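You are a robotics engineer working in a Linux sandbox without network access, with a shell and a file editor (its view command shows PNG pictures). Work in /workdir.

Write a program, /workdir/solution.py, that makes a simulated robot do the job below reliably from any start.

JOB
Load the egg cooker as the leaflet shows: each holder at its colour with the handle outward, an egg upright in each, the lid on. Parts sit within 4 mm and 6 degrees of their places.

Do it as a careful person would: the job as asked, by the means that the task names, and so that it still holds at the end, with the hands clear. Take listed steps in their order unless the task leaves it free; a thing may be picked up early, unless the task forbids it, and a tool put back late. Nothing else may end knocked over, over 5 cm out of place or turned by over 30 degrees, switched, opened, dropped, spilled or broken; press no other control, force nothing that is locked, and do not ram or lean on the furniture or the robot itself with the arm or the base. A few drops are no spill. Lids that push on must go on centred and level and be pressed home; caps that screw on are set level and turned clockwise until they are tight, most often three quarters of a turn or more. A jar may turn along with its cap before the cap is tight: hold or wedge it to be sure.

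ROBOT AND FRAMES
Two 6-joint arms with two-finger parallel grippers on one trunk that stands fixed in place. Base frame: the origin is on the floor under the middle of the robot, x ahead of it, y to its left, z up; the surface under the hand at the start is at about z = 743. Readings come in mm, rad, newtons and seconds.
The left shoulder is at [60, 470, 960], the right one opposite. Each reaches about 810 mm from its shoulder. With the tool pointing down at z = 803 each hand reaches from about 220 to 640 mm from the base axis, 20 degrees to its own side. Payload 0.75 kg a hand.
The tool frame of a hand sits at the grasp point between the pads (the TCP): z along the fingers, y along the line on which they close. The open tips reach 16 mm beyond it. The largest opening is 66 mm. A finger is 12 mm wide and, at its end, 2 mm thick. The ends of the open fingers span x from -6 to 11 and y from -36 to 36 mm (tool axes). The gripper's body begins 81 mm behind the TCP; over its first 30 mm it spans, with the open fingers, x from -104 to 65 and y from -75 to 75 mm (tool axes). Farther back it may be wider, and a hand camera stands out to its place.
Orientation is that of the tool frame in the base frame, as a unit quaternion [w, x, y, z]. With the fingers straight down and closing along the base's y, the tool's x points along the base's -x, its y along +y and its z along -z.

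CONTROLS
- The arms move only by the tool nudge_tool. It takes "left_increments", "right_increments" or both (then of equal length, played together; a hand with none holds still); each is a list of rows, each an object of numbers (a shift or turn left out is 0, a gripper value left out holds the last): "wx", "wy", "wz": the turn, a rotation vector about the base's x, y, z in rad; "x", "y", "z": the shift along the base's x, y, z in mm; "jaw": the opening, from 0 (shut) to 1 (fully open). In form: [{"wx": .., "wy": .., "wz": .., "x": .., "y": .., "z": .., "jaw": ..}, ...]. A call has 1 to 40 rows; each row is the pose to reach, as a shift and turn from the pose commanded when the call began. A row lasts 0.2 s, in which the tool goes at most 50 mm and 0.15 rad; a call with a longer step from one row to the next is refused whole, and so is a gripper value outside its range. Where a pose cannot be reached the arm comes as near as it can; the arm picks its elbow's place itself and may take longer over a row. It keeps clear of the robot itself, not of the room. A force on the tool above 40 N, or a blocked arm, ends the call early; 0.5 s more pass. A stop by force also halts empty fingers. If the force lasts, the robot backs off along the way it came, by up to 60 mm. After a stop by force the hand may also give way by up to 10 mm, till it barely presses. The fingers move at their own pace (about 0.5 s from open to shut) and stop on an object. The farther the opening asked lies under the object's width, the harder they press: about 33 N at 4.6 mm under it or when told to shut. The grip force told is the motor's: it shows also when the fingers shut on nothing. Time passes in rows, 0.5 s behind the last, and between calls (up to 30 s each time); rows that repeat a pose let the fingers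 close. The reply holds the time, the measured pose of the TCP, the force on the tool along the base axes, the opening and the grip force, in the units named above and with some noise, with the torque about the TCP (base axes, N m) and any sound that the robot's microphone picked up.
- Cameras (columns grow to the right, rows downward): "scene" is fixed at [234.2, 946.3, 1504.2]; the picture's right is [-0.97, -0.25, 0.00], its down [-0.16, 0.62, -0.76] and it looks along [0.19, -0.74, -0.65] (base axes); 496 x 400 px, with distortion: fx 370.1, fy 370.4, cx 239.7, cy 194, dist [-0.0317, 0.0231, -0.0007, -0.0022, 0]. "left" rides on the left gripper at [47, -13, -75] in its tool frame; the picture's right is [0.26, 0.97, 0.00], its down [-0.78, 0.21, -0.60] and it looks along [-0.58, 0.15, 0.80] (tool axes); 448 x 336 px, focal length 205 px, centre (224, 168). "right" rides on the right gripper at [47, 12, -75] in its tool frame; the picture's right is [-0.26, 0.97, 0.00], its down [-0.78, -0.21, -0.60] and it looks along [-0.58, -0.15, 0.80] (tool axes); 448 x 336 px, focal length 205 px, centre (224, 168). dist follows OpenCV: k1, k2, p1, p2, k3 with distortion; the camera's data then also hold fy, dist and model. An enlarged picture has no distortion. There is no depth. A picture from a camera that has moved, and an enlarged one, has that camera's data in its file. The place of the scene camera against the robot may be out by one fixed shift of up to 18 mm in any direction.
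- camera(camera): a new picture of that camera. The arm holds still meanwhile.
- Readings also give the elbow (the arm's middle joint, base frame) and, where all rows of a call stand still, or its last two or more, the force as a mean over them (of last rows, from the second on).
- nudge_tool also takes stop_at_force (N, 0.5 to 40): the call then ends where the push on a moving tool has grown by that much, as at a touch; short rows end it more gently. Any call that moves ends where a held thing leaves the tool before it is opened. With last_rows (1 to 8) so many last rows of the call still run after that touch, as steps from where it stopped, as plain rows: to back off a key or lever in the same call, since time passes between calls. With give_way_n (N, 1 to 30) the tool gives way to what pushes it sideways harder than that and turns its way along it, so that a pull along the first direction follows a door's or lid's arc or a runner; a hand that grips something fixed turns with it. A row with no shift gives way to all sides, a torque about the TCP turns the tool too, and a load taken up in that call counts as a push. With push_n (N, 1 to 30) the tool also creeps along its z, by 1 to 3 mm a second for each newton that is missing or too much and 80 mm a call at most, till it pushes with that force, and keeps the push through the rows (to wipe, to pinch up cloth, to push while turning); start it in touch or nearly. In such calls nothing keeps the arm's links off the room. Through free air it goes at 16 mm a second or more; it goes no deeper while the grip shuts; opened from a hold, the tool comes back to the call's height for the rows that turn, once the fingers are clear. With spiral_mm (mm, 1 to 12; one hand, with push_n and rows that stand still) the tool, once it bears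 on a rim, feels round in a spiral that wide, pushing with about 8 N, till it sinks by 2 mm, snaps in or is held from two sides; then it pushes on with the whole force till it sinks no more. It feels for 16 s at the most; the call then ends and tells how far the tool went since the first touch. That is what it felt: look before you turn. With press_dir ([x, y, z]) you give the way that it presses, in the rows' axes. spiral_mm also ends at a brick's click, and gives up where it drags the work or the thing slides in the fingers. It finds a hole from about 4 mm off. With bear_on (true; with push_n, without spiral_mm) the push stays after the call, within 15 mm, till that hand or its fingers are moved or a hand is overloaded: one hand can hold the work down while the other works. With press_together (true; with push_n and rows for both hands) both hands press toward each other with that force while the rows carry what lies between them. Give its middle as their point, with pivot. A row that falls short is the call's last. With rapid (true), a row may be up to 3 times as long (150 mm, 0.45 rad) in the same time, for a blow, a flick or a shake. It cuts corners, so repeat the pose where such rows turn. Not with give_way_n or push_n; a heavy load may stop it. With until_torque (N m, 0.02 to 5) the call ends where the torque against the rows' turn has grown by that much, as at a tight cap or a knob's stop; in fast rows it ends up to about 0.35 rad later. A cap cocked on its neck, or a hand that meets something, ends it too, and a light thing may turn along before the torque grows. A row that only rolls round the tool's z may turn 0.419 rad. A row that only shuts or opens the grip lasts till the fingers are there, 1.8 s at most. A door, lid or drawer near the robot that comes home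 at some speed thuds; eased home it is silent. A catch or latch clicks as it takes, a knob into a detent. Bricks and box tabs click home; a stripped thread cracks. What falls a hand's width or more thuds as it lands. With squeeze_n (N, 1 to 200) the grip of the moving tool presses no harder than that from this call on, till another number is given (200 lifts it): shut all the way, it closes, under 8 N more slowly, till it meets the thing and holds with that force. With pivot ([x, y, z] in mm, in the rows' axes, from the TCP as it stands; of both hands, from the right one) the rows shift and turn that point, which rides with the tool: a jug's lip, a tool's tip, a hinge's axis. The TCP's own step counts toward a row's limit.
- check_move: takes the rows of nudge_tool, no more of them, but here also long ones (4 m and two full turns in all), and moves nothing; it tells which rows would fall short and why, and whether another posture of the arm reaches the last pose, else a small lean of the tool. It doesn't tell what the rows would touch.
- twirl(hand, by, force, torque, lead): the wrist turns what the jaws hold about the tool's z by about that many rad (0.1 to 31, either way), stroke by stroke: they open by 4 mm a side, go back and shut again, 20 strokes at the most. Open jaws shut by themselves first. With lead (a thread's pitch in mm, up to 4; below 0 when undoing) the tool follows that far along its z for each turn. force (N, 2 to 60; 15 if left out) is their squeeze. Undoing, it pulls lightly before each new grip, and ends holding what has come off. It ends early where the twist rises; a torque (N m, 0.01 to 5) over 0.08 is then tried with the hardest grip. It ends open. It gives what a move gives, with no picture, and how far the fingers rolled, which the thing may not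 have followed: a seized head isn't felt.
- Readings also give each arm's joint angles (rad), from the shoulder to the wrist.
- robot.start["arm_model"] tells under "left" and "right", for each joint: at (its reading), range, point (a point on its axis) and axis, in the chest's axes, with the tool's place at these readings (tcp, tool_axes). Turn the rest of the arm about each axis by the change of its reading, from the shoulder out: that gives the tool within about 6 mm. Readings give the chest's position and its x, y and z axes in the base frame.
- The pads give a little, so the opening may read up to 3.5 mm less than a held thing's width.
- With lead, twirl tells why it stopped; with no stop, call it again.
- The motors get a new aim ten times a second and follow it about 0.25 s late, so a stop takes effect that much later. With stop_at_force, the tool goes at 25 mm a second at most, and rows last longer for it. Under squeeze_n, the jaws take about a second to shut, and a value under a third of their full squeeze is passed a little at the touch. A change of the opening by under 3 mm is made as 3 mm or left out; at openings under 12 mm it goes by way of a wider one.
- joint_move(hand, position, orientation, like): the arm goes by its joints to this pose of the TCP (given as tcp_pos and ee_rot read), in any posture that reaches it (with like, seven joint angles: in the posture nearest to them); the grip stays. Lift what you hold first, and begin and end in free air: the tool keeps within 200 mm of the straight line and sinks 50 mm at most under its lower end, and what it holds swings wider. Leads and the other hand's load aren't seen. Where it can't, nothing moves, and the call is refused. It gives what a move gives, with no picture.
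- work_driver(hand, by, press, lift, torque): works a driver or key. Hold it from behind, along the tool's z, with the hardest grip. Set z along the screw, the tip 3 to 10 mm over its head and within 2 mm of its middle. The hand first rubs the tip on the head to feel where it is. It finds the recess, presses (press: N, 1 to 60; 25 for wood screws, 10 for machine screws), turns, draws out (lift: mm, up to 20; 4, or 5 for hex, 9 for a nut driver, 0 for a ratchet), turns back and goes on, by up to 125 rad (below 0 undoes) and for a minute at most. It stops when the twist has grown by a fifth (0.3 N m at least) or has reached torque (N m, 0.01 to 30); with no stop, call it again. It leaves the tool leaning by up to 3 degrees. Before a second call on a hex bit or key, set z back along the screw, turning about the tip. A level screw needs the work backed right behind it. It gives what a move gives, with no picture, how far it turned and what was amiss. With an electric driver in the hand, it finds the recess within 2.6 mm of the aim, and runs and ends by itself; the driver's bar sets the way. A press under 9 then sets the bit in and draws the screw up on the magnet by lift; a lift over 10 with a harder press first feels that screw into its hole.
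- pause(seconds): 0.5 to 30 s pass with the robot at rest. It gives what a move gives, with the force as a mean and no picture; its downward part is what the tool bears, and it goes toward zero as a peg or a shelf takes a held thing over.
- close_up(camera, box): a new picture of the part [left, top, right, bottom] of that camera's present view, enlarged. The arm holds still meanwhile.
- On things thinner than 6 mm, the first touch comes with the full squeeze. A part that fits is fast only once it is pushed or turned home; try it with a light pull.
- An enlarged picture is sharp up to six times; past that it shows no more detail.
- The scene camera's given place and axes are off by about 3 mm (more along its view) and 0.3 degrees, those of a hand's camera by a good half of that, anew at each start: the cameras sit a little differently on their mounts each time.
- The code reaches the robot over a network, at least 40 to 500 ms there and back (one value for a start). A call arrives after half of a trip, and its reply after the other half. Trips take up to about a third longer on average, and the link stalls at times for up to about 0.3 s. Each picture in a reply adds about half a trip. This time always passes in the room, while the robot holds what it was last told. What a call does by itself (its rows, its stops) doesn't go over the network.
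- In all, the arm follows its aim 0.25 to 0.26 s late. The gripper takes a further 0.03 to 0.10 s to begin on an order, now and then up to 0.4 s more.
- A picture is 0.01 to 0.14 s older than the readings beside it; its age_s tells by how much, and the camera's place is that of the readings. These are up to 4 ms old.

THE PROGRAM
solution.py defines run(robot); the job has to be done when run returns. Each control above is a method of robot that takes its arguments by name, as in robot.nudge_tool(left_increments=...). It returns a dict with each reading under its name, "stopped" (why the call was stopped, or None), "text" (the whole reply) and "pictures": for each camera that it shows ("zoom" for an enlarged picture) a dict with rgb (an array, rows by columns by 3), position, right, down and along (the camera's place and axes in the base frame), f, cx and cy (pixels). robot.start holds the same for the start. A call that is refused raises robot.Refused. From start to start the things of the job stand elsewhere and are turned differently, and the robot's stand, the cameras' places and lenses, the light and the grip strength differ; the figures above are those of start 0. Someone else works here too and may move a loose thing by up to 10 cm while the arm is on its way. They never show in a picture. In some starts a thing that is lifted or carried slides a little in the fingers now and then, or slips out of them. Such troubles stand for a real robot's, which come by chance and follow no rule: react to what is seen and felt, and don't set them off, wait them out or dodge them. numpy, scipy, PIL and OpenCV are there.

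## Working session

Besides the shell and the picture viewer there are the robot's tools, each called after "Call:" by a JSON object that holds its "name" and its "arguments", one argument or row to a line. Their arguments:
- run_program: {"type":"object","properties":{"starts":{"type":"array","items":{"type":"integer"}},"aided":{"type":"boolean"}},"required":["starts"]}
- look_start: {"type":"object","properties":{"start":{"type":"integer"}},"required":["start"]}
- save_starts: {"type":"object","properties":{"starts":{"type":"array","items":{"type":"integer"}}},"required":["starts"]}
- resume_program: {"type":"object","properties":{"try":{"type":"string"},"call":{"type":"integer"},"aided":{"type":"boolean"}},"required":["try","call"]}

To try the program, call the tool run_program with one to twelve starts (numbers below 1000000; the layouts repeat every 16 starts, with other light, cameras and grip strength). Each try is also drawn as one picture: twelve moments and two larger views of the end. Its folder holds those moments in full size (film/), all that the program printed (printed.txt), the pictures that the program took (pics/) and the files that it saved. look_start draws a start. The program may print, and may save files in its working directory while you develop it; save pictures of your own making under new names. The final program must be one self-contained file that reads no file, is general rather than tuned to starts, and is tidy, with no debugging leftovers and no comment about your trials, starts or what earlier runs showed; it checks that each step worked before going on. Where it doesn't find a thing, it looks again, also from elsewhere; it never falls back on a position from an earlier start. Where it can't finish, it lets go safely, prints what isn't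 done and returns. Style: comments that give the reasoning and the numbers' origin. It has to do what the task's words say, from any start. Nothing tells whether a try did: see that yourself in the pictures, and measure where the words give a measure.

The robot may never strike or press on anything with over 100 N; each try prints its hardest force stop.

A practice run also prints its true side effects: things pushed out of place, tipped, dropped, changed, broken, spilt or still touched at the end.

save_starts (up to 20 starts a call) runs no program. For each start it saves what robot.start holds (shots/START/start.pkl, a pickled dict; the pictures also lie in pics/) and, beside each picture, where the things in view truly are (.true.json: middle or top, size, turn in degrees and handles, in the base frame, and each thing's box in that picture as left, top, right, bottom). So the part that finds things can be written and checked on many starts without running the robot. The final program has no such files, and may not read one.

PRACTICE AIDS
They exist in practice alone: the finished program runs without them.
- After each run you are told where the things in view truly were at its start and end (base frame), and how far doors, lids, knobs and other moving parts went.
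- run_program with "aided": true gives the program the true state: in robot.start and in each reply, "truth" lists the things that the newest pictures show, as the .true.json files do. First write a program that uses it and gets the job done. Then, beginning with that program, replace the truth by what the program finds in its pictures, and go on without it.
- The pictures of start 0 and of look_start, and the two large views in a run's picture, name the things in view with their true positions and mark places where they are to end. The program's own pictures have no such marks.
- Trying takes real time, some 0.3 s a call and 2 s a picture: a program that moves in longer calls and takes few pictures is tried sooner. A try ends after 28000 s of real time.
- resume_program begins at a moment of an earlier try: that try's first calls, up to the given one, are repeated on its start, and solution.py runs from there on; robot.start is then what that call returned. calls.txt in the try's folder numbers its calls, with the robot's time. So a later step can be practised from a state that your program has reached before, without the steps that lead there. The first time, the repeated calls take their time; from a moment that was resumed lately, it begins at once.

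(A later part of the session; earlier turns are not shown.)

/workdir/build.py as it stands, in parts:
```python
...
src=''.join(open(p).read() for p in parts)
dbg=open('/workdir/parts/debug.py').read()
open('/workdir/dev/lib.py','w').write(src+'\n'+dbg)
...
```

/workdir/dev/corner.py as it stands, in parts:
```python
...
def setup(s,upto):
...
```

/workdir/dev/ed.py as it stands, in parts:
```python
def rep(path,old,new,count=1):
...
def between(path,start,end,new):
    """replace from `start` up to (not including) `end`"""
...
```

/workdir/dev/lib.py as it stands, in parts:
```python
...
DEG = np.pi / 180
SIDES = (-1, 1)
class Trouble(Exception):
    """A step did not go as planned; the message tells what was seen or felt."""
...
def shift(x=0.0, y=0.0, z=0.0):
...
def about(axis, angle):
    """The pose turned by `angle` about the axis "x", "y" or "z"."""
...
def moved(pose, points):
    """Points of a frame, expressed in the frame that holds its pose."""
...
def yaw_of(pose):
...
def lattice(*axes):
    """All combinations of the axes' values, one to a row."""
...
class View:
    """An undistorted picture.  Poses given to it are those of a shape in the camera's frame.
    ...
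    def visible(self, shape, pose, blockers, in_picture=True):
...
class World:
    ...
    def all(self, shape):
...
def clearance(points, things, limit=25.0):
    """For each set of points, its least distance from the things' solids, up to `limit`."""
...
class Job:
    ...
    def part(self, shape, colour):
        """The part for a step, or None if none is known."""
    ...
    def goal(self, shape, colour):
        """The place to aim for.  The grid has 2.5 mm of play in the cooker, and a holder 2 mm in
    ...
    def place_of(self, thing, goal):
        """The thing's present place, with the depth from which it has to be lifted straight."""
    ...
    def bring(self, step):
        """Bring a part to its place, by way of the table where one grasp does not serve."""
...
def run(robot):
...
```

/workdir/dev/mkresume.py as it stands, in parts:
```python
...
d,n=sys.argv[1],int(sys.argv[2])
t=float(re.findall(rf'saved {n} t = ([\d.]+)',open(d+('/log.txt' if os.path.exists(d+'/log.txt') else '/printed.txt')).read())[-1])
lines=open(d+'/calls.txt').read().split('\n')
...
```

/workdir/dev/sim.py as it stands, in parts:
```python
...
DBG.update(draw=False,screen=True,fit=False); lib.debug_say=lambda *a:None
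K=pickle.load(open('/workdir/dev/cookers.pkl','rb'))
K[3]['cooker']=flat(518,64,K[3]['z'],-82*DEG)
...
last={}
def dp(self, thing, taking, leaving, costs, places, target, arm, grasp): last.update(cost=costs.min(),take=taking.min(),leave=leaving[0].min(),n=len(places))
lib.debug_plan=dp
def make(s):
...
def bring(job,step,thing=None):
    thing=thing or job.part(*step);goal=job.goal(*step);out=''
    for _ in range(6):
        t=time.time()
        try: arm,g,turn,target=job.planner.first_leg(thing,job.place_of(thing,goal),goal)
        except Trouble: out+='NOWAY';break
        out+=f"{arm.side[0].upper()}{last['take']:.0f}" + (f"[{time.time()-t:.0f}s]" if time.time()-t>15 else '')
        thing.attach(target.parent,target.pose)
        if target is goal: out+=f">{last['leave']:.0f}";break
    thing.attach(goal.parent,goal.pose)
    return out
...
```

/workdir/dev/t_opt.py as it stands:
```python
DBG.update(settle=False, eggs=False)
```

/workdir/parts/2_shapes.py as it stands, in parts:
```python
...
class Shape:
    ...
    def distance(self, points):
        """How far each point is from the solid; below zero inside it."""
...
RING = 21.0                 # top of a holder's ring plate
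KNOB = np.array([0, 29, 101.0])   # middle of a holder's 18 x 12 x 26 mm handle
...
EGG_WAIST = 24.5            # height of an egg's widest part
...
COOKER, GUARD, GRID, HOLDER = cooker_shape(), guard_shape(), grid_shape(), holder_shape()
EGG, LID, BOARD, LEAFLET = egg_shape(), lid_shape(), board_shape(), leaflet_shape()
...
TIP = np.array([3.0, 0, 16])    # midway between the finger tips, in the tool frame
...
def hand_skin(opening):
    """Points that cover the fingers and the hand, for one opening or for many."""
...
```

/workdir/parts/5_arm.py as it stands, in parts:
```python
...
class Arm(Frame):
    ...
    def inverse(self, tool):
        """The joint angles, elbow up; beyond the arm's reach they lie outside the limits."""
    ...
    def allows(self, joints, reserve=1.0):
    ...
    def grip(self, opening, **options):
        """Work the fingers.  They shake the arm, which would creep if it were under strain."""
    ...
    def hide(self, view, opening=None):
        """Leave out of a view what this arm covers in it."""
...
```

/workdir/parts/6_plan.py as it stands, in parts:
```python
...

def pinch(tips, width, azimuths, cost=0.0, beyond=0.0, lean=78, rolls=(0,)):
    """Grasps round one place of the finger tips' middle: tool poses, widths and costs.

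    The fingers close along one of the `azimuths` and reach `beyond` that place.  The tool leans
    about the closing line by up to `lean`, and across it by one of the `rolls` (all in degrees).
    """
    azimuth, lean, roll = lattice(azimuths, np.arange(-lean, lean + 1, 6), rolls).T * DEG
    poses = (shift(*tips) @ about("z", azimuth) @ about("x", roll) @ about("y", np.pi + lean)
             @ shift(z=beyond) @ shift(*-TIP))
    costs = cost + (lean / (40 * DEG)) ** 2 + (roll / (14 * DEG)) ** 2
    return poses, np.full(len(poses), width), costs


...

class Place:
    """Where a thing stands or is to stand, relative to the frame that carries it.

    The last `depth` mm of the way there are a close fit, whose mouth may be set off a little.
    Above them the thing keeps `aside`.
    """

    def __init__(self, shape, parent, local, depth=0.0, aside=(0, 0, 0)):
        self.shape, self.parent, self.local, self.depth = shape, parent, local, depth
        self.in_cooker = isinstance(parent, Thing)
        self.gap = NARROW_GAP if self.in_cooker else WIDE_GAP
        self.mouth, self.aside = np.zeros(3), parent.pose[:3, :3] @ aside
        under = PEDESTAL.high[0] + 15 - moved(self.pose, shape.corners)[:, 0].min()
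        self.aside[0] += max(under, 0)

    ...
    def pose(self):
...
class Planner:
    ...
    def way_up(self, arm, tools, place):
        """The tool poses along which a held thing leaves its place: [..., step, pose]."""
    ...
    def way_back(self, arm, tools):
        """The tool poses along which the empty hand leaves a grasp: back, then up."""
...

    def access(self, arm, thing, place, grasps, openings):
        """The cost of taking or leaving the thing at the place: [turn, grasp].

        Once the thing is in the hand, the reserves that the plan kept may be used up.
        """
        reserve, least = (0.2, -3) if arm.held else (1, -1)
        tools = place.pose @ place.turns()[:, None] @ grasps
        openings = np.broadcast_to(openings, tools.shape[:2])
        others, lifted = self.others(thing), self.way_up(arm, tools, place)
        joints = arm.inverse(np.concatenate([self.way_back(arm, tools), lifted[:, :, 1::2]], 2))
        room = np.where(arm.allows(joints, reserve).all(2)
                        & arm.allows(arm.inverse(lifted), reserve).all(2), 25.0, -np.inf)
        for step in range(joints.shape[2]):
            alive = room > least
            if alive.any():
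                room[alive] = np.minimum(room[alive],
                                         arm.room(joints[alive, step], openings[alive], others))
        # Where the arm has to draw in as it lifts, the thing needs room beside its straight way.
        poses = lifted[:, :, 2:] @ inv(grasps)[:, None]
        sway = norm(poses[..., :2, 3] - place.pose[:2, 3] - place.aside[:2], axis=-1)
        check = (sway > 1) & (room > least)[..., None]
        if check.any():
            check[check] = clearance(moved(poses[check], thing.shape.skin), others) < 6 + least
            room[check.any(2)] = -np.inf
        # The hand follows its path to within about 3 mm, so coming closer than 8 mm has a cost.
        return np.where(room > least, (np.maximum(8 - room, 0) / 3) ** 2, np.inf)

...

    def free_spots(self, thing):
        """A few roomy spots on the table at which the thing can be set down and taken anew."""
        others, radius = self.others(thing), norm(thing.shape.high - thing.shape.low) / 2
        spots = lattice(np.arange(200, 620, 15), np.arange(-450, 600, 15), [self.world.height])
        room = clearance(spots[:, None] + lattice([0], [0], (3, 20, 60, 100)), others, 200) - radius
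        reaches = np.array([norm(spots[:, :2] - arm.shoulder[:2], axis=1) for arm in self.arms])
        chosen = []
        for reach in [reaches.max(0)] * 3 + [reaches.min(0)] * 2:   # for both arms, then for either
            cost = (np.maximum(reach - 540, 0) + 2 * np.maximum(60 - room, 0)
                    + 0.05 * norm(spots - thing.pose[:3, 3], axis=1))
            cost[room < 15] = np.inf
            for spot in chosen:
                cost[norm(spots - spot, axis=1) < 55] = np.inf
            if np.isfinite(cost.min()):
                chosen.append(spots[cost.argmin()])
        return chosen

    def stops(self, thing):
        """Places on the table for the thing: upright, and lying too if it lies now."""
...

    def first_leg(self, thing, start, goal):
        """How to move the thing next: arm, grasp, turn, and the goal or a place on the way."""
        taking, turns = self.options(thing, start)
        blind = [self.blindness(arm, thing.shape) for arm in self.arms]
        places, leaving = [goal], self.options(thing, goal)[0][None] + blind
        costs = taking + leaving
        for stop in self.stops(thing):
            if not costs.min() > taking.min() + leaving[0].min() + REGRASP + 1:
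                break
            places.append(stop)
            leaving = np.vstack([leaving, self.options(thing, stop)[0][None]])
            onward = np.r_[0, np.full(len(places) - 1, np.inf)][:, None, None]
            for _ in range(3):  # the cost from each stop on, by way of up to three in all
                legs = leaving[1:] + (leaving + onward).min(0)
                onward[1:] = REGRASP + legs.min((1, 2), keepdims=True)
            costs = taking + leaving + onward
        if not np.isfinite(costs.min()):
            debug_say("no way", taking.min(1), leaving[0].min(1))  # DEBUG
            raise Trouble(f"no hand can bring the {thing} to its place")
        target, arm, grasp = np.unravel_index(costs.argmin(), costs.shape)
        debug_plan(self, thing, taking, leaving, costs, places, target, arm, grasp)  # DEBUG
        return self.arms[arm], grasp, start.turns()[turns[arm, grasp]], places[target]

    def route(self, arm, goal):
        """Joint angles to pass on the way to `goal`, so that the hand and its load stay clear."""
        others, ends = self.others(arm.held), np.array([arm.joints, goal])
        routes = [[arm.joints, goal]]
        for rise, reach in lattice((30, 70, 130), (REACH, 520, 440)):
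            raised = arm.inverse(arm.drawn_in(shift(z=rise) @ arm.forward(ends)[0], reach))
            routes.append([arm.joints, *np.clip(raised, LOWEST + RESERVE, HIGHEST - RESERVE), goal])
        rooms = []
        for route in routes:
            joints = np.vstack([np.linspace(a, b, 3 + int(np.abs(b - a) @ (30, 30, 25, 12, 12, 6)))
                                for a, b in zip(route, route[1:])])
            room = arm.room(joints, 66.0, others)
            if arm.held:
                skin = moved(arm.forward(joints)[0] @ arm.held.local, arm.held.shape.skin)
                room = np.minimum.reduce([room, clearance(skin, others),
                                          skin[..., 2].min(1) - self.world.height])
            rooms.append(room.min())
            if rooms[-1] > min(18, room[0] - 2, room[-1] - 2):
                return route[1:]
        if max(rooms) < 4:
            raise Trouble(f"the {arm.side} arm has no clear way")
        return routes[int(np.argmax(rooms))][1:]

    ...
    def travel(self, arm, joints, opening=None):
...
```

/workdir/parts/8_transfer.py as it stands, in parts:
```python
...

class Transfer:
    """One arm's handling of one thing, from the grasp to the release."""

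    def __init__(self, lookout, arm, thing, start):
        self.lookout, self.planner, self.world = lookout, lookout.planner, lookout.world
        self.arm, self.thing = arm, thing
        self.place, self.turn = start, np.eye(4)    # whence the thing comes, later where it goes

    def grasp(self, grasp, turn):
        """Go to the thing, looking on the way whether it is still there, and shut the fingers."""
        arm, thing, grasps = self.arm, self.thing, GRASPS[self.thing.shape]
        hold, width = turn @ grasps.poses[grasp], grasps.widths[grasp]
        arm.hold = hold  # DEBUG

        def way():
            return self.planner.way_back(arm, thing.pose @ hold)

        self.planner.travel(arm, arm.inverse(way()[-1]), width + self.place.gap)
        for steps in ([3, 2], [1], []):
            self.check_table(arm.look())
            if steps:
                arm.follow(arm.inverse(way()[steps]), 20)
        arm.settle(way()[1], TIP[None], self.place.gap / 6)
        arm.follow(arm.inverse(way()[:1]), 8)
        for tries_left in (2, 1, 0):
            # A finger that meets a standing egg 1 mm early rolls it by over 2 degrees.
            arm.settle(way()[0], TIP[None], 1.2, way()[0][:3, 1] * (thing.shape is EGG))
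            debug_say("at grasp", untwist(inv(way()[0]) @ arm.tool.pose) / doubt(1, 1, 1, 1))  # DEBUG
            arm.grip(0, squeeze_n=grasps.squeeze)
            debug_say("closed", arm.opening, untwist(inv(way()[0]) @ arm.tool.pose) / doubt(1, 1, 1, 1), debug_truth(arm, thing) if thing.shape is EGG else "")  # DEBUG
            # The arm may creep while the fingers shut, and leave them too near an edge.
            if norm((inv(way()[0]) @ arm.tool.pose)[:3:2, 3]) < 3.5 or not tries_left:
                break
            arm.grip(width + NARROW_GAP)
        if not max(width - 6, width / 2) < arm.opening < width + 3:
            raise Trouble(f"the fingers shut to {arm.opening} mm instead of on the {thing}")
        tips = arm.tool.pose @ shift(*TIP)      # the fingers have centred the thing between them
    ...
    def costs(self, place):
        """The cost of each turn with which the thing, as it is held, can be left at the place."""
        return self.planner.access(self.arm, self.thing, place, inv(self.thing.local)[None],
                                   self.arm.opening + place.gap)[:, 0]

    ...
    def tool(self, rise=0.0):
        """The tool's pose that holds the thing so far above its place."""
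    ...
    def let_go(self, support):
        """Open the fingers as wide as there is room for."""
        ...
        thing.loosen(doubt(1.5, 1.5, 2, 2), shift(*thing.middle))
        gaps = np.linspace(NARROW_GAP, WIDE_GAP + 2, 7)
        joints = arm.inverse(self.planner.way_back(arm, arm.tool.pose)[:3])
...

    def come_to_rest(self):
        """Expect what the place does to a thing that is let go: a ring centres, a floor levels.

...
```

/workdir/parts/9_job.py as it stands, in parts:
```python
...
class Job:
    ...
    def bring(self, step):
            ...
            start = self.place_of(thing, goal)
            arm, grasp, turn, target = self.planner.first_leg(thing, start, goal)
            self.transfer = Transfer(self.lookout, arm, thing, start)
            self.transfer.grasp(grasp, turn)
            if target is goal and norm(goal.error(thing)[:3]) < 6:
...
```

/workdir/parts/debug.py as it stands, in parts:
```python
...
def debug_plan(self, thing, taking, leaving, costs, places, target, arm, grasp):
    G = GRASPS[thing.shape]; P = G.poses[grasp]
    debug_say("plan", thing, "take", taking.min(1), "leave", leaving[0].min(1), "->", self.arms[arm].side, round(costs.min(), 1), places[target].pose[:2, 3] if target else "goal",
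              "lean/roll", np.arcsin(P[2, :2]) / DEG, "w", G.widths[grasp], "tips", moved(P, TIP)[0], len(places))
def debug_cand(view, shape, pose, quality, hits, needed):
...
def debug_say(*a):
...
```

```bash
cd /workdir && export OMP_NUM_THREADS=1 && cp -r parts parts_v2 && cat > /tmp/e.py <<'EOF'
import sys; sys.path.insert(0,'/workdir/dev')
from ed import *
between('6_plan.py','def pinch(','class Place:','''def pinch(tips, width, azimuths, cost=0.0, beyond=0.0, leans=range(-78, 79, 6), rolls=(0,)):
    """Grasps round one place of the finger tips' middle: records of tool pose, width and cost.

    The fingers close along one of the `azimuths` and reach `beyond` that place.  The tool leans
    about the closing line by one of the `leans`, and across it by one of the `rolls` (degrees).
    """
    azimuth, lean, roll = lattice(azimuths, leans, rolls).T * DEG
    grasps = np.zeros(len(lean), [("pose", float, (4, 4)), ("width", float), ("cost", float)])
    grasps["pose"] = (shift(*tips) @ about("z", azimuth) @ about("x", roll)
                      @ about("y", np.pi + lean) @ shift(z=beyond) @ shift(*-TIP))
    grasps["width"] = width
    grasps["cost"] = cost + np.minimum((lean / (40 * DEG)) ** 2, 4) + (roll / (18 * DEG)) ** 2
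    return grasps


def by_the_tips(shape, pinches):
    """Those of the grasps in which nothing but the finger tips touches the thing."""
    grasps = np.concatenate(pinches)
    skin = moved(grasps["pose"], hand_skin(grasps["width"] + 10))
    return grasps[shape.distance(skin.reshape(-1, 3)).reshape(len(grasps), -1).min(1) > 1.5]


GRASPS = {shape: by_the_tips(shape, pinches) for shape, pinches in {
    GUARD: [pinch((0, 0, 20), 4, [0]), pinch((0, 0, 22), 44, [90], 3)],
    GRID: [pinch((0, 0, 36), 4, [0]), pinch((0, 0, 40), 44, [90], 3, 4)]
    + [pinch((11 * side, 0, 41), 4, [0], 2) for side in SIDES],
    # A handle's broad faces give the safer hold: its narrow ones are mostly rounding.
    HOLDER: [pinch(KNOB - (0, 0, 2), 12, [0, 180], 0, 4),
             pinch(KNOB - (0, 0, 2), 18, [90, 270], 1.5, 4)],
    LID: [pinch((0, 0, 24), 22, range(0, 180, 15), 0, 4)],
    EGG: [pinch((0, 0, EGG_WAIST), 43, [0], 0, 5),
          pinch((0, 0, EGG_WAIST + 1), 43, [0], 1, 2, range(-48, 49, 6), range(-12, 13, 6))],
}.items()}
# Spare grasps for tight spots: a grid by a pair of its walls, a fallen holder by its plates, and
# an egg aslant and above its waist, for a corner cell that lies far from the shoulders.
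SPARE_GRASPS = {shape: by_the_tips(shape, pinches) for shape, pinches in {
    GRID: [pinch((35 * side, 37, 14), 16, [90, 270], 6) for side in SIDES]
    + [pinch((68, 0, 14), 24, [0, 180], 6)],
    HOLDER: [pinch((0, 0, RING - 1), 50, range(0, 360, 90), 3, 3, range(-180, 180, 10))],
    EGG: [pinch((0, 0, EGG_WAIST + up), width, [0], cost, beyond, leans, rolls)
          for cost, up, beyond in ((2, 2, -1), (3, 3, -3), (4.5, 4, -4.5))
          for width, leans, rolls in ((43, range(-48, 49, 6), range(-12, 13, 3)),
                                      (45, range(-15, 16, 3), np.r_[-36:-14:3, 15:37:3]))],
}.items()}
WIDE_GAP, NARROW_GAP = 24.0, 6.0    # fingers wider than a thing: with room enough, and at least
REGRASP = 2.5   # what setting a thing down and taking it anew costs in itself


''')
rep('6_plan.py',"self.gap = NARROW_GAP if self.in_cooker else WIDE_GAP","self.gap = NARROW_GAP * (1 if self.in_cooker else 2)")
between('6_plan.py','    def access(self','    def free_spots','''    def access(self, arm, thing, place, holds, widths):
        """The cost of taking or leaving the thing at the place: [turn, hold].

        Once the thing is in the hand, the reserves that the plan kept may be used up.
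        """
        reserve, least = (0.2, -3) if arm.held else (1, -1)
        tools = place.pose @ place.turns()[:, None] @ holds
        costs, others = np.full(tools.shape[:2], np.inf), self.others(thing)
        turn, hold = np.nonzero(arm.allows(arm.inverse(tools), reserve))
        if not len(turn):
            return costs
        back, up = self.way_back(arm, tools[turn, hold]), self.way_up(arm, tools[turn, hold], place)
        joints = arm.inverse(np.concatenate([back, up], 1))
        gaps = np.repeat([place.gap, 0], [back.shape[1], up.shape[1]])
        room = np.where(arm.allows(joints, reserve).all(1), 25.0, -np.inf)
        for step, gap in enumerate(gaps):
            alive = room > least
            if alive.any():
                room[alive] = np.minimum(
                    room[alive], arm.room(joints[alive, step], widths[hold[alive]] + gap, others))
        # Where the arm has to draw in as it lifts, the thing needs room beside its straight way.
        poses = up[:, 2:] @ inv(holds)[hold, None]
        sway = norm(poses[..., :2, 3] - place.pose[:2, 3] - place.aside[:2], axis=-1)
        check = (sway > 1) & (room > least)[:, None]
        if check.any():
            check[check] = clearance(moved(poses[check], thing.shape.skin), others) < 6 + least
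            room[check.any(1)] = -np.inf
        # The hand follows its path to within about 3 mm, so coming closer than 8 mm has a cost.
        costs[turn, hold] = np.where(room > least, (np.maximum(8 - room, 0) / 3.6) ** 3, np.inf)
        return costs

    def options(self, thing, place, grasps):
        """The cost of each grasp at the place, and the best turn for it: [arm, grasp] each."""
        costs = np.array([self.access(arm, thing, place, grasps["pose"], grasps["width"])
                          for arm in self.arms])
        return costs.min(1) + grasps["cost"] / 2, costs.argmin(1)

    def grasps_for(self, thing, places):
        """The usual grasps, and the best of the spare ones where the usual ones do poorly."""
        grasps, spare = GRASPS[thing.shape], SPARE_GRASPS.get(thing.shape)
        for place in places:
            if spare is not None and self.options(thing, place, grasps)[0].min() > 3:
                costs = self.options(thing, place, spare)[0].min(0)
                grasps = np.concatenate([grasps, spare[np.argsort(costs)[:30]]])
        return grasps

    def widest_gap(self, arm, thing, tool, width):
        """How much wider than the thing the fingers have room to open at a grasp."""
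        gaps, others = np.linspace(NARROW_GAP, WIDE_GAP, 7), self.others(thing)
        joints = arm.inverse(self.way_back(arm, tool)[:3])
        roomy = [arm.room(joints, width + gap, others).min() > 3 for gap in gaps]
        return max(gaps[np.logical_and.accumulate(roomy)], default=NARROW_GAP)

    def blindness(self, arm, shape, grasps):
        """A cost for each grasp in which the hand's camera sees too little to aim the thing."""
        if shape is EGG:    # it sits right before the camera in every grasp
            return np.zeros(len(grasps))
        camera = arm.camera
        view = View(np.zeros((*camera.size[::-1], 3)), camera.focal, camera.centre, camera)
        arm.hide(view, grasps["width"][0])
        seen = [len(view.visible(shape, pose, [])) for pose in inv(grasps["pose"] @ camera.local)]
        return (np.maximum(90 - np.array(seen), 0) / 22) ** 2

''')
between('6_plan.py','    def first_leg(self','    def route(self','''    def first_leg(self, thing, start, goal):
        """How to move the thing next: the arm, the grasp, and the goal or a place on the way."""
        grasps = self.grasps_for(thing, (start, goal))
        taking, turns = self.options(thing, start, grasps)
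        blind = [self.blindness(arm, thing.shape, grasps) for arm in self.arms]
        places, leaving = [goal], self.options(thing, goal, grasps)[0][None] + blind
        costs = taking + leaving
        for stop in self.stops(thing):
            if not costs.min() > taking.min() + leaving[0].min() + REGRASP + 1:
                break
            places.append(stop)
            leaving = np.vstack([leaving, self.options(thing, stop, grasps)[0][None]])
            onward = np.r_[0, np.full(len(places) - 1, np.inf)][:, None, None]
            for _ in range(3):  # the cost from each stop on, by way of up to three in all
                legs = leaving[1:] + (leaving + onward).min(0)
                onward[1:] = REGRASP + legs.min((1, 2), keepdims=True)
            costs = taking + leaving + onward
        if not np.isfinite(costs.min()):
            debug_say("no way", taking.min(1), leaving[0].min(1))  # DEBUG
            raise Trouble(f"no hand can bring the {thing} to its place")
        target, arm, index = np.unravel_index(costs.argmin(), costs.shape)
        grasp = grasps[index].copy()
        debug_plan(self, thing, taking, leaving, costs, places, target, arm, grasp)  # DEBUG
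        grasp["pose"] = start.turns()[turns[arm, index]] @ grasp["pose"]
        return self.arms[arm], grasp, places[target]

''')
between('8_transfer.py','    def grasp(self, grasp, turn):','        for steps in ([3, 2]','''    def grasp(self, hold, width):
        """Go to the thing, looking on the way whether it is still there, and shut the fingers."""
        arm, thing = self.arm, self.thing
        gap = self.planner.widest_gap(arm, thing, thing.pose @ hold, width)
        arm.hold = hold  # DEBUG

        def way():
            return self.planner.way_back(arm, thing.pose @ hold)

        self.planner.travel(arm, arm.inverse(way()[-1]), width + gap)
''')
rep('8_transfer.py',"TIP[None], self.place.gap / 6)","TIP[None], gap / 6)")
rep('8_transfer.py',"arm.grip(0, squeeze_n=grasps.squeeze)","arm.grip(0, squeeze_n=EGG_SQUEEZE if thing.shape is EGG else 200)")
rep('8_transfer.py',"class Transfer:","EGG_SQUEEZE = 12    # twenty times an egg's weight, and well under what cracks a shell\n\n\nclass Transfer:")
rep('8_transfer.py',"self.arm.opening + place.gap)[:, 0]","np.array([self.arm.opening]))[:, 0]")
between('8_transfer.py',"        gaps = np.linspace(NARROW_GAP, WIDE_GAP + 2, 7)","    def come_to_rest","""        arm.grip(arm.opening + self.planner.widest_gap(arm, thing, arm.tool.pose, arm.opening))

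""")
rep('9_job.py',"arm, grasp, turn, target = self","arm, grasp, target = self")
rep('9_job.py',"self.transfer.grasp(grasp, turn)",'self.transfer.grasp(grasp["pose"], grasp["width"])')
rep('debug.py',"G = GRASPS[thing.shape]; P = G.poses[grasp]","P = grasp['pose']")
rep('debug.py',"G.widths[grasp]","grasp['width']")
rep('/workdir/dev/sim.py',"arm,g,turn,target=job","arm,g,target=job")
rep('/workdir/dev/sim.py',"n=len(places))","n=len(places),g=grasp.copy())")
rep('/workdir/dev/sim.py',"""out+=f">{last['leave']:.0f}";break""","""out+=f">{last['leave']:.0f}"+(f"w{g['width']:.0f}" if thing.shape is HOLDER else f"(r{np.arcsin(g['pose'][2,1])/DEG:.0f},z{moved(g['pose'],TIP)[0,2]-24.5:.0f})" if thing.shape is EGG and last['leave']>3 else '');break""")
EOF
python3 /tmp/e.py && python3 build.py lib && cd dev && (timeout 575 python3 sim.py 14 15 0 1 2 > /tmp/a.txt 2>&1 &) ; cd /workdir/dev; time timeout 570 python3 sim.py 7 3 23 5 6 > /tmp/b.txt 2>&1; cat /tmp/a.txt /tmp/b.txt
```

```text
14 L0>0 L2>0 R0>10w18 R0L0>5w18 R0L0>2w18 R0>0w12 R0>0w12 R1L0>0w12 R0L0>8(r-30,z8) R0L0>2 R0L0>8(r-6,z6) R0[15s]L0[17s]>15(r36,z8) R0[16s]L0>2 R0[17s]L0>14(r9,z8) L0>0
15 L0>0 L0>0 R0L0>8w18 NOWAY R0L0>2w18 R1>0w18 L0>0w12 R0L0>0w12 R0L0>3 R0L0>1 R0[16s]L0>3 R0[17s]L0[19s]>7(r30,z8) R0L0>2 R0[19s]L0>9(r9,z6) L0>0
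0 L0>0 L0>0 R0L0>3w12 R13L0>1w12 R0L0>0w12 R0>0w12 L0>0w12 R0L0>0w12 R0[16s]L0>3 R0L0>1 R0[20s]L0>3 R0[19s]L0>3 R0L0>1 R2[22s]L0[17s]>3 L0>0
7 L0>2 L3L0>0 R0L0>6w18 NOWAY R0L0>2w18 L0>0w18 L0>0w18 R0L0>0w12 R0L0>5(r-24,z8) R0L0>1 R0L0>3 R0L0>17(r6,z8) R0L0>1 R2[16s]L0>14(r9,z8) L0>0
3 L0>0 L0>0 R0L0>7w12 R0L0>3w12 R0L0>1w12 R0>0w12 R0>0w18 R0L0>0w12 R0L0>4(r-24,z8) R0L0>1 R0[16s]L0>3 R0[16s]L0>6(r27,z8) R0L0>2 R0[20s]L0[15s]>9(r9,z6) L0>0
23 L0>0 L2>0 R0L0>2w18 NOWAY L0>0w18 L0>0w12 L0>0w12 R0L0>0w12 R0[17s]L0>3 R0L0>1 R0[19s]L0>3 R0[19s]L0>3 R1L0>1 R1[20s]L0[16s]>3 L0>0
real	9m30.014s
user	8m16.068s
sys	0m59.347s
```

```bash
cd /workdir/dev && export OMP_NUM_THREADS=1 && cat > corner4.py <<'EOF'
from corner import *
np.set_printoptions(precision=1,suppress=True,linewidth=200)
col=sys.argv[1]
for s in map(int,sys.argv[2:]):
    step=(EGG,col);job=setup(s,(EGG,'black'));th=job.part(*step);place=job.goal(*step);pl=job.planner
    others=[o for o in pl.others(th) if norm(o.middle-place.pose[:3,3])<200]
    print(s,col)
    for up,beyond in [(1.5,2.5),(3,-3),(4,-4.5),(5.5,-6)]:
      for arm in job.arms:
        az,lean,roll=lattice(np.r_[0:360:7.5],np.arange(-56,57,4),np.arange(-48,49,4)).T*DEG
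        tools=place.pose@shift(z=EGG_WAIST+up)@about('z',az)@about('x',roll)@about('y',np.pi+lean)@shift(0,0,beyond)@shift(*-TIP)
        j=arm.inverse(tools);idx=np.flatnonzero(arm.allows(j)&arm.allows(arm.inverse(shift(z=16)@tools)))
        if not len(idx): continue
        T=tools[idx];W=np.concatenate([T[:,None]@shift(z=-np.array([0,10,20,32,45.])),pl.way_up(arm,T,place)[:,1:4]],1)
        J=arm.inverse(W);r=np.full(len(idx),25.)
        for k in range(J.shape[1]):
            al=np.flatnonzero(r>-1)
            for p in np.array_split(al,1+len(al)//500):
                if len(p): r[p]=np.minimum(r[p],arm.room(J[p,k],43+6*(k<5),others))
        shown=[]
        for i in np.argsort(-r):
            if r[i]<-1 or len(shown)>=3: break
            z=T[i,:3,2]
            if any(norm(z-o)<.3 for o in shown): continue
            shown.append(z);k=idx[i]
            who=[(str(o),round(float(arm.room(J[i],43+6*(np.arange(8)<5),[o]).min()),1)) for o in others]
            print(f" {arm.side[0]} b{beyond}: {r[i]:.1f} az {az[k]/DEG:.0f} lean {lean[k]/DEG:.0f} roll {roll[k]/DEG:.0f}",arm.room(J[i],43+6*(np.arange(8)<5),others),[w for w in who if w[1]<3],flush=True)
EOF
(timeout 575 python3 corner4.py red 14 7 > /tmp/a.txt 2>&1 &) ; time timeout 570 python3 corner4.py green 14 7 > /tmp/b.txt 2>&1; sleep 60; cat /tmp/a.txt /tmp/b.txt
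```

```text
14 red
 l b2.5: -0.6 az 278 lean -4 roll 12 [-0.6  0.2 -0.3  0.1  3.2  1.   3.1 13.5] [('cooker', -0.6), ('holder grid', 1.6), ('red holder', -0.3), ('yellow holder', 0.3)]
 l b-3: -0.0 az 98 lean 0 roll -12 [ 0.3  0.3 -0.   1.3  2.6  0.3  3.4 15.2] [('cooker', 1.6), ('red holder', -0.0), ('yellow holder', 0.3)]
 l b-3: -1.0 az 150 lean -20 roll -8 [-1.  -0.9  1.7  5.3 11.7 -0.2  3.1  2.6] [('cooker', -1.0), ('red holder', -0.2), ('blue holder', -0.9)]
 l b-4.5: 0.6 az 240 lean 4 roll 8 [ 0.6  2.1  3.   5.9 10.4  7.1  8.3  7.2] [('cooker', 0.6), ('yellow holder', 2.1)]
 l b-4.5: -0.8 az 158 lean -24 roll -8 [-0.8  0.3  1.2  4.8 11.8 -0.4  2.6  4.9] [('cooker', -0.8), ('red holder', -0.4), ('blue holder', 1.3)]
 l b-6: 2.3 az 240 lean 4 roll 8 [ 2.3  2.5  3.8  7.  12.   8.3  8.5  6.6] [('cooker', 2.6), ('yellow holder', 2.3)]
 l b-6: -0.5 az 278 lean -20 roll 4 [-0.5 -0.5  0.3  2.9  7.   3.9  4.5 10.7] [('cooker', -0.1), ('yellow holder', -0.5)]
 l b-6: -0.5 az 158 lean -24 roll -8 [-0.5  0.1  2.9  5.4 14.7  0.1  3.2  6. ] [('cooker', -0.5), ('red holder', 0.1), ('blue holder', 1.5)]
7 red
 l b2.5: -0.6 az 278 lean -4 roll 12 [-0.6  0.2 -0.3  0.1  3.2  1.   3.2 14.7] [('cooker', -0.6), ('holder grid', 1.6), ('red holder', -0.3), ('yellow holder', 0.3)]
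 l b-3: 0.7 az 278 lean 0 roll 12 [ 1.1  0.7  4.2  7.4 10.   2.   6.6 13.9] [('cooker', 1.1), ('red holder', 0.7)]
 l b-4.5: 1.5 az 240 lean 8 roll 8 [1.5 2.1 3.  5.8 9.3 7.8 5.9 2.3] [('cooker', 1.7), ('red holder', 2.3), ('yellow holder', 1.5)]
 l b-4.5: -0.9 az 278 lean -16 roll 4 [-0.9 -0.6  0.   2.2  6.6  3.7  5.5 11.9] [('cooker', -0.9), ('yellow holder', -0.6)]
 l b-6: 2.3 az 240 lean 4 roll 8 [ 2.3  2.5  3.8  7.  12.   8.3  9.9 13.7] [('cooker', 2.6), ('yellow holder', 2.3)]
 l b-6: -0.5 az 278 lean -24 roll 4 [-0.5 -0.5  0.3  2.7  6.9  3.8  3.9  9.6] [('cooker', -0.4), ('yellow holder', -0.5)]
14 green
 l b-3: -0.4 az 105 lean -24 roll 48 [-0.4 -0.1  4.3  4.4  3.7  4.   4.1  9.7] [('holder grid', -0.4), ('yellow holder', 0.6), ('green holder', -0.4)]
 l b-4.5: 0.7 az 82 lean -4 roll 36 [ 0.7  4.5  7.7 11.8 17.4  4.9  8.9 10.2] [('holder grid', 2.2), ('yellow holder', 2.6), ('green holder', 0.7)]
 l b-4.5: -1.0 az 112 lean -32 roll 48 [-0.5 -0.5  2.2  4.6 -1.   3.2  3.2  9.1] [('cooker', -1.0), ('holder grid', -0.5), ('yellow holder', 0.1), ('green holder', -0.5)]
 l b-6: 3.1 az 90 lean -8 roll 36 [ 3.1  5.   7.6 10.6 14.5  3.4  8.   8. ] []
 l b-6: -0.5 az 262 lean -20 roll -4 [-0.5 -0.5  0.3  2.9  7.   3.9  0.7  2.1] [('cooker', -0.1), ('yellow holder', -0.5), ('green holder', 2.1)]
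 l b-6: -1.0 az 112 lean -32 roll 48 [-1.   0.8  3.6  3.4 -0.6  3.6  3.7  9.8] [('cooker', -0.6), ('holder grid', -0.1), ('yellow holder', 1.2), ('green holder', -1.0)]
 r b-6: -0.5 az 262 lean -28 roll -4 [-0.5 -0.5  0.2  2.7  7.3  3.8  4.6 12.2] [('cooker', -0.2), ('yellow holder', -0.5)]
7 green
 l b-3: -0.2 az 90 lean -8 roll 32 [-0.2  4.5  6.   8.7 12.1  3.2  1.8  1. ] [('holder grid', 2.5), ('yellow holder', 1.0), ('green holder', -0.2)]
 l b-4.5: 1.8 az 90 lean -8 roll 32 [ 2.   4.8  6.1  9.3 12.7  3.2  2.   1.8] [('holder grid', 2.8), ('yellow holder', 1.8), ('green holder', 2.0)]
 l b-4.5: -0.5 az 278 lean -8 roll -8 [-0.5  1.   1.9  4.6  8.3  5.3  6.7 11.9] [('cooker', -0.5), ('yellow holder', 0.5)]
 l b-6: 3.1 az 90 lean -8 roll 36 [ 3.1  5.   7.6 10.6 14.5  3.4  7.5  6.5] []
 l b-6: 0.4 az 278 lean -8 roll -8 [ 0.4  1.4  2.6  5.1 10.   6.7  7.5 11.8] [('cooker', 0.4), ('yellow holder', 1.1)]
 l b-6: -0.5 az 262 lean -28 roll -4 [-0.5 -0.5  0.2  2.7  7.3  3.8  3.8  9.1] [('cooker', -0.2), ('yellow holder', -0.5)]
real	0m15.527s
user	0m14.967s
sys	0m0.226s
```

```bash
cd /workdir && export OMP_NUM_THREADS=1 && cat > /tmp/e.py <<'EOF'
import sys; sys.path.insert(0,'/workdir/dev')
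from ed import *
rep('6_plan.py','''            alive = room > least
            if alive.any():
                room[alive] = np.minimum(
                    room[alive], arm.room(joints[alive, step], widths[hold[alive]] + gap, others))
''','''            alive = np.flatnonzero(room > least)
            for some in (alive[k:k + 400] for k in range(0, len(alive), 400)):  # to save memory
                room[some] = np.minimum(
                    room[some], arm.room(joints[some, step], widths[hold[some]] + gap, others))
''')
rep('6_plan.py',"(4.5, 4, -4.5))","(4.5, 4, -4.5), (7, 5.5, -6))")
EOF
python3 /tmp/e.py && python3 build.py lib && cd dev && cat > why.py <<'EOF'
from sim import *
def why(job,thing,place,top=8,G=None):
    pl=job.planner;G=GRASPS[thing.shape] if G is None else G
    for arm in job.arms:
        tools=place.pose@place.turns()[:,None]@G['pose']
        ok0=arm.allows(arm.inverse(tools),0); ok1=arm.allows(arm.inverse(tools),1)
        back=pl.way_back(arm,tools);up=pl.way_up(arm,tools,place)
        okb=arm.allows(arm.inverse(back)).all(2);oku=arm.allows(arm.inverse(up)).all(2)
        acc=pl.access(arm,thing,place,G['pose'],G['width'])
        print(arm.side,'n',ok0.size,'reach0',ok0.sum(),'reach1',ok1.sum(),'back',okb.sum(),'up',oku.sum(),'both',(okb&oku).sum())
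        rows=[]
        for t,g in zip(*np.nonzero(ok0)):
            j=arm.inverse(np.concatenate([back[t,g],up[t,g]]));op=G['width'][g]+place.gap*(np.arange(12)<5)
            if len(rows)>400: break
            r=arm.room(j,op,pl.others(thing))
            who=[(str(o),round(float(arm.room(j,op,[o]).min()),1)) for o in pl.others(thing) if norm(o.middle-thing.middle)<350]
            ps=up[t,g]@inv(G['pose'][g]);cl=clearance(moved(ps,thing.shape.skin),pl.others(thing));sw=norm(ps[:,:2,3]-place.pose[:2,3],axis=1)
            rows.append((r.min(),f"t{t} w{G['width'][g]} z={tools[t,g,:3,2].round(2).tolist()} ok={int(ok1[t,g])}{int(okb[t,g])}{int(oku[t,g])} acc {acc[t,g]:.1f} room {r.round().astype(int)} {[w for w in who if w[1]<8]} j={j[0].round(2).tolist()} cl {cl.round()} sway {sw.round()}"))
        for r in sorted(rows,reverse=True)[:top]: print('   ',r[1])
if __name__=='__main__':
  for s in map(int,sys.argv[1:]):
    job=make(s);th=job.part(HOLDER,'white');print(s,th.pose[:3,3],yaw_of(th.pose)/DEG,'knob',moved(th.pose,KNOB))
    why(job,th,job.place_of(th,job.goal(HOLDER,'white')),4)
EOF
python3 why.py 15 0; grep -h "cooker\|white" ../runs/027_start15/log.txt | head; grep -h "cooker\|white" ../runs/027_start0/log.txt | head
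```

```text
15 [679.3 -43.5 744. ] 59.99999999999999 knob [[654.2 -29.  845. ]]
left n 108 reach0 5 reach1 1 back 0 up 1 both 0
    t0 w18.0 z=[0.79, -0.46, -0.41] ok=101 acc inf room [-7 -4  0 13 25 -7  0  7 25 25 25 25] [('cooker', -6.9)] j=[-0.76, 1.18, 0.68, 1.0, 0.25, -1.08] cl [25. 25. 25. 25. 25. 25. 25.] sway [0. 0. 0. 0. 0. 0. 1.]
    t0 w18.0 z=[0.75, -0.43, -0.5] ok=000 acc inf room [-8 -2 -8 -1  6 -9 -1  6 23 25 25 25] [('cooker', -9.1)] j=[-0.75, 1.21, 0.58, 0.57, 0.37, 2.49] cl [25. 25. 25. 25. 25. 23. 25.] sway [ 0.  0.  0.  0.  2.  6. 11.]
    t0 w18.0 z=[0.79, -0.46, -0.41] ok=000 acc inf room [-10  -6 -10 -10  -1 -10  -3   3  24  25  25  25] [('cooker', -9.7)] j=[-0.76, 1.18, 0.71, 1.09, 0.24, 1.97] cl [25. 25. 25. 25. 25. 25. 25.] sway [0. 0. 0. 0. 0. 0. 0.]
    t0 w18.0 z=[0.82, -0.48, -0.31] ok=000 acc inf room [ -9  -7  -2  11  25 -10  -3   3  19  25  25  25] [('cooker', -10.1)] j=[-0.76, 1.18, 0.76, 1.78, 0.23, -1.86] cl [25. 25. 25. 25. 25. 25. 25.] sway [0. 0. 0. 0. 0. 0. 0.]
right n 108 reach0 12 reach1 11 back 10 up 11 both 10
    t0 w12.0 z=[0.37, 0.64, -0.67] ok=000 acc inf room [ 0  7 18 25 25  4 11 15 25 25 25 25] [('cooker', -0.0), ('green holder', 7.3)] j=[0.54, 1.21, 0.44, 0.53, 0.8, -0.75] cl [25. 25. 21. 24. 22. 18. 25.] sway [ 0.  0.  6.  9. 14. 20. 27.]
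    t0 w12.0 z=[0.4, 0.7, -0.59] ok=111 acc inf room [-2 -2 13 21 25 -2  5 11 25 25 25 25] [('cooker', -0.4), ('green holder', -2.0)] j=[0.52, 1.12, 0.68, 0.77, 0.62, -1.0] cl [25. 25. 25. 25. 25. 25. 25.] sway [ 0.  0.  0.  0.  0.  4. 10.]
    t0 w12.0 z=[0.4, 0.7, -0.59] ok=111 acc inf room [-3  5 16 24 25 -3 -3 -2 12 25 25 25] [('cooker', 0.1), ('green holder', -3.1)] j=[0.52, 1.11, 0.72, 0.8, 0.6, 2.1] cl [25. 25. 25. 25. 25. 25. 25.] sway [0. 0. 0. 0. 0. 0. 6.]
    t0 w12.0 z=[0.37, 0.64, -0.67] ok=111 acc inf room [-3  7 18 25 25 -3  2  7 25 25 25 25] [('cooker', -0.2), ('green holder', -3.1)] j=[0.53, 1.17, 0.53, 0.56, 0.76, 2.35] cl [25. 25. 24. 25. 24. 21. 25.] sway [ 0.  0.  2.  5.  9. 15. 23.]
0 [586.2 -56.2 743. ] -50.0 knob [[608.4 -37.6 844. ]]
left n 108 reach0 8 reach1 4 back 4 up 3 both 3
    t0 w12.0 z=[0.48, -0.57, -0.67] ok=111 acc inf room [-1  2 12 20 25  0  6 12 25 25 25 25] [('cooker', -0.5)] j=[-0.71, 1.13, 0.59, -0.21, 0.59, 0.28] cl [-1. -1. -1. -3. -6. -2. 25.] sway [ 0.  0.  0.  2.  6. 12. 20.]
    t0 w12.0 z=[0.52, -0.62, -0.59] ok=111 acc inf room [-3  0  8 17 25 -3 -1  7 25 25 25 25] [('cooker', -3.3)] j=[-0.71, 1.07, 0.79, -0.37, 0.37, 0.44] cl [-1. -1. -1. -1. -1. -1. 25.] sway [0. 0. 0. 0. 0. 0. 1.]
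    t0 w12.0 z=[0.48, -0.57, -0.67] ok=110 acc inf room [-4  1 12 20 25 -4  3 10 25 25 25 25] [('cooker', -3.9)] j=[-0.71, 1.11, 0.66, -0.23, 0.55, -2.84] cl [-1. -1. -1. -1. -2. -2. 25.] sway [ 0.  0.  0.  0.  2.  7. 15.]
    t0 w12.0 z=[0.56, -0.66, -0.5] ok=000 acc inf room [-4 -2  4 15 25 -4 -3 -2 25 25 25 25] [('cooker', -4.3)] j=[-0.71, 1.04, 0.91, -0.77, 0.21, 0.84] cl [-1. -1. -1. -1. -1. -1. 25.] sway [0. 0. 0. 0. 0. 0. 0.]
right n 108 reach0 5 reach1 3 back 3 up 3 both 3
    t0 w18.0 z=[0.57, 0.48, -0.67] ok=111 acc 11.6 room [ 0  5 21 25 25  4  6 11 25 25 25 25] [('cooker', -0.2)] j=[0.66, 0.88, 1.11, 0.09, 0.32, -0.11] cl [-1. -1. -1. -1. -1. -1. 25.] sway [0. 0. 0. 0. 0. 0. 0.]
    t0 w18.0 z=[0.51, 0.43, -0.74] ok=111 acc 12.5 room [ 0  5 23 25 25  4  7 12 25 25 25 25] [('cooker', -0.4)] j=[0.66, 0.92, 0.97, 0.05, 0.52, -0.07] cl [-1. -1. -1. -1. -1. -1. 25.] sway [0. 0. 0. 0. 0. 0. 0.]
    t0 w18.0 z=[0.45, 0.38, -0.81] ok=111 acc inf room [-1  5 24 25 25  4  7 13 25 25 25 25] [('cooker', -0.7)] j=[0.66, 0.98, 0.79, 0.03, 0.74, -0.05] cl [-1. -1. -1. -1. -1.  0. 25.] sway [ 0.  0.  0.  0.  0.  3. 12.]
    t0 w18.0 z=[0.57, 0.48, -0.67] ok=000 acc inf room [-1  5 21 25 25  4  6  9 25 25 25 25] [('cooker', -1.0)] j=[0.66, 0.87, 1.14, 0.1, 0.3, 3.02] cl [-1. -1. -1. -1. -1. -1. 25.] sway [0. 0. 0. 0. 0. 0. 0.]
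   fit#1 scene cooker: q=0.90 hits=378 step=[-11.5  -6.7  11.2] [-0.1 -0.2  0. ] s=1
[18] found cooker [525.8  79.2 802.6] 0
   fit#1 scene cooker: q=0.92 hits=386 step=[-3.4 -0.8  3. ] [-0.   0.2 -0. ] s=0
[18] found cooker [485.3  84.3 800.4] 0
[169] found white holder [591.2 -53.1 798.6] 0
[169] cooker [486.2  90.4 741.2] -86.69975392669804 [{'black': 6, 'white': 2}, {'white': 10}, {'blue': 6, 'white': 2}, {'green': 9}, {'yellow': 10}, {'red': 9}] [{'black': np.float64(1.9015606639567286)}, {'yellow': np.float64(4.629247089868778)}, {'blue': np.float64(2.3053443095769808)}, {'green': np.float64(1.62741795685542)}, {'red': np.float64(3.6376894111350864)}, {'white': np.float64(0.45618036190029926)}]
```

```bash
cd /workdir && grep -H "Trouble:" runs/0*/printed.txt | sed 's/printed.txt//' | uniq -c | head -70
```

```text
      5 runs/027_start10/:Trouble: the left arm did not finish its move: left hand out of reach, approached as far as the arm can
      5 runs/027_start11/:Trouble: the right arm did not finish its move: right hand out of reach, approached as far as the arm can
      1 runs/027_start15/:Trouble: the left arm did not finish its move: left hand out of reach, approached as far as the arm can
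      4 runs/027_start15/:Trouble: the right arm did not finish its move: right hand out of reach, approached as far as the arm can
      1 runs/027_start3/:Trouble: the left arm cannot reach that pose
      1 runs/027_start3/:Trouble: the egg did not stay where it was put
      1 runs/027_start3/:Trouble: no hand can bring the egg to its place
      1 runs/027_start3/:Trouble: the left arm cannot reach that pose
      1 runs/027_start3/:Trouble: the left arm did not finish its move: stopped in row 7 (left hand): the held thing left the tool; the commanded pose is now the measured one
      1 runs/027_start3/:Trouble: no hand can bring the egg to its place
      1 runs/027_start3/:Trouble: the fingers shut to 0.0 mm instead of on the white holder
      1 runs/027_start3/:Trouble: no hand can bring the egg to its place
      1 runs/027_start3/:Trouble: the fingers shut to 0.0 mm instead of on the white holder
      1 runs/027_start3/:Trouble: no hand can bring the egg to its place
      1 runs/027_start3/:Trouble: the fingers shut to 3.9 mm instead of on the white holder
      1 runs/027_start3/:Trouble: the fingers shut to 0.0 mm instead of on the white holder
      1 runs/027_start3/:Trouble: no hand can bring the egg to its place
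      1 runs/027_start3/:Trouble: the fingers shut to 4.0 mm instead of on the white holder
      1 runs/027_start3/:Trouble: the fingers shut to 3.0 mm instead of on the white holder
      1 runs/027_start3/:Trouble: no hand can bring the egg to its place
      1 runs/027_start3/:Trouble: the fingers shut to 3.6 mm instead of on the white holder
      1 runs/027_start3/:Trouble: the fingers shut to 2.5 mm instead of on the white holder
      1 runs/027_start3/:Trouble: no hand can bring the egg to its place
      1 runs/027_start3/:Trouble: the fingers shut to 3.9 mm instead of on the white holder
      1 runs/027_start3/:Trouble: the fingers shut to 0.0 mm instead of on the white holder
      1 runs/027_start3/:Trouble: no hand can bring the egg to its place
      1 runs/027_start5/:Trouble: the right arm did not finish its move: stopped in row 9 (right hand): the held thing left the tool; the commanded pose is now the measured one
      7 runs/027_start5/:Trouble: no hand can bring the green holder to its place
```

```bash
cd /workdir && export OMP_NUM_THREADS=1 && cat > /tmp/e.py <<'EOF'
import sys; sys.path.insert(0,'/workdir/dev')
from ed import *
rep('6_plan.py','''    HOLDER: [pinch((0, 0, RING - 1), 50, range(0, 360, 90), 3, 3, range(-180, 180, 10))],
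''','''    HOLDER: [pinch((0, 0, RING - 1), 50, range(0, 360, 90), 5, 3, range(-180, 180, 10))]
    + [pinch(KNOB + (0, 0, up), width, np.add(faces, skew), cost + abs(skew) / 3, 4)
       for width, faces, cost in ((12, (0, 180), 1.5), (18, (90, 270), 3))
       for up, skew in ((4, 0), (0, -6), (0, 6))],
''')
rep('6_plan.py','''# Spare grasps for tight spots: a grid by a pair of its walls, a fallen holder by its plates, and
# an egg aslant and above its waist, for a corner cell that lies far from the shoulders.
''','''# Spare grasps for tight spots: a grid by a pair of its walls; a holder by its plates, or its handle
# higher up or a little askew; an egg aslant and above its waist, for a far corner cell.
''')
EOF
python3 /tmp/e.py && python3 build.py dev/t_opt.py && cd dev && (timeout 575 python3 sim.py 14 15 0 1 2 9 10 > /tmp/a.txt 2>&1 &) ; cd /workdir/dev; time timeout 570 python3 sim.py 7 3 5 6 11 12 > /tmp/b.txt 2>&1; cat /tmp/a.txt /tmp/b.txt
```

```text
2132 lines
14 L0>0 L2>0 R0>10w18 R0L0>5w18 R0L0>2w18 R0>0w12 R0>0w12 R1L0>0w12 R0L0>8(r-30,z8) R0L0>2 R0L0[15s]>6(r-6,z11) R0[15s]L0[19s]>14(r36,z10) R0[18s]L0>2 R0[16s]L0[19s]>10(r9,z11) L0>0
15 L0>0 L0>0 R0L0>8w18 R8L0>3w18 R0L0>2w18 R1>0w18 L0>0w12 R0L0>0w12 R0L0>3 R0L0>1 R0[16s]L0>3 R0L0[17s]>6(r30,z11) R0L0>2 R0[17s]L0>8(r9,z6) L0>0
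0 L0>0 L0>0 R0L0>3w12 R9L0>1w12 R0L0>0w12 R0>0w12 L0>0w12 R0L0>0w12 R0[15s]L0>3 R0L0>1 R0[17s]L0>3 R0[20s]L0>3 R0L0>1 R2[19s]L0>3 L0>0
7 L0>2 L3L0>0 R0L0>6w18 NOWAY R0L0>2w18 L0>0w18 L0>0w18 R0L0>0w12 R0L0>5(r-24,z8) R0L0>1 R0L0>3 R0L0>15(r-9,z11) R0[17s]L0>1 R2[17s]L0[19s]>10(r9,z11) L0>0
3 L0>0 L0>0 R0L0>7w12 R0L0>3w12 R0L0>1w12 R0>0w12 R0>0w18 R0L0>0w12 R0L0>4(r-24,z8) R0L0>1 R0[17s]L0>3 R0[16s]L0[18s]>5(r27,z8) R0L0>2 R0L0>8(r9,z6) L0>0
5 L0>0 L1>0 L0>2w18 R1L0>1w12 R0L0>0w12 R1L0>0w12 L0>0w12 R0L0>0w12 R0[15s]L0>3 R0L0>1 R0[16s]L0>3 R0[15s]L0>3 R0L0>1 R0[18s]L0[15s]>3 L0>0
6 L0>0 L0>0 L0>3w12 R1L0>0w12 R0L0>0w12 R0>0w12 L0>0w12 R0L0>0w12 R0L0>3 R0L0>1 R0[16s]L0>3 R0[16s]L0>3 R0L0>1 R1[15s]L0>3 L0>0
real	9m30.009s
user	9m8.657s
sys	0m12.569s
```

```bash
cd /workdir/dev && export OMP_NUM_THREADS=1 && cat > /tmp/p.py <<'EOF'
import sys; sys.path.insert(0,'/workdir/dev')
from corner import *
import cProfile,pstats
job=setup(3,(EGG,'green'))
cProfile.run("print(bring(job,(EGG,'green')))",'/tmp/prof')
pstats.Stats('/tmp/prof').sort_stats('cumtime').print_stats(22)
EOF
python3 /tmp/p.py | cut -c1-150
```

```text
R0L0[19s]>5(r27,z8)
Mon Jan  4 04:15:40 2027    /tmp/prof

         8467948 function calls (8345831 primitive calls) in 32.989 seconds

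   Ordered by: cumulative time
   List reduced from 221 to 22 due to restriction <22>

   ncalls  tottime  percall  cumtime  percall filename:lineno(function)
        1    0.000    0.000   32.988   32.988 {built-in method builtins.exec}
        1    0.000    0.000   32.988   32.988 <string>:1(<module>)
        1    0.000    0.000   32.988   32.988 /workdir/dev/sim.py:27(bring)
        2    0.001    0.000   32.985   16.493 /workdir/dev/lib.py:1355(first_leg)
       20    0.005    0.000   32.966    1.648 /workdir/dev/lib.py:1295(options)
       40    0.321    0.008   32.960    0.824 /workdir/dev/lib.py:1264(access)
     1509    0.426    0.000   29.972    0.020 /workdir/dev/lib.py:1013(room)
     3045    8.288    0.003   18.851    0.006 /workdir/dev/lib.py:870(clearance)
        2    0.000    0.000   16.423    8.211 /workdir/dev/lib.py:1301(grasps_for)
    14984    4.179    0.000    6.699    0.000 /workdir/dev/lib.py:203(distance)
     4051    0.669    0.000    4.380    0.001 /workdir/dev/lib.py:353(hand_distance)
    79669    3.397    0.000    3.527    0.000 /workdir/dev/lib.py:64(moved)
189565/67563    0.241    0.000    3.509    0.000 /workdir/dev/lib.py:624(pose)
   189643    0.417    0.000    3.271    0.000 /workdir/dev/lib.py:620(local)
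   189643    1.633    0.000    2.854    0.000 /workdir/dev/lib.py:28(twist)
   333745    1.894    0.000    1.894    0.000 {method 'reduce' of 'numpy.ufunc' objects}
       76    1.332    0.018    1.810    0.024 /workdir/dev/lib.py:982(inverse)
     1509    0.458    0.000    1.455    0.001 /workdir/dev/lib.py:364(hand_skin)
     5560    0.261    0.000    1.258    0.000 /workdir/dev/lib.py:341(finger_bounds)
    22240    0.932    0.000    0.932    0.000 {built-in method numpy._core._multiarray_umath.interp}
```

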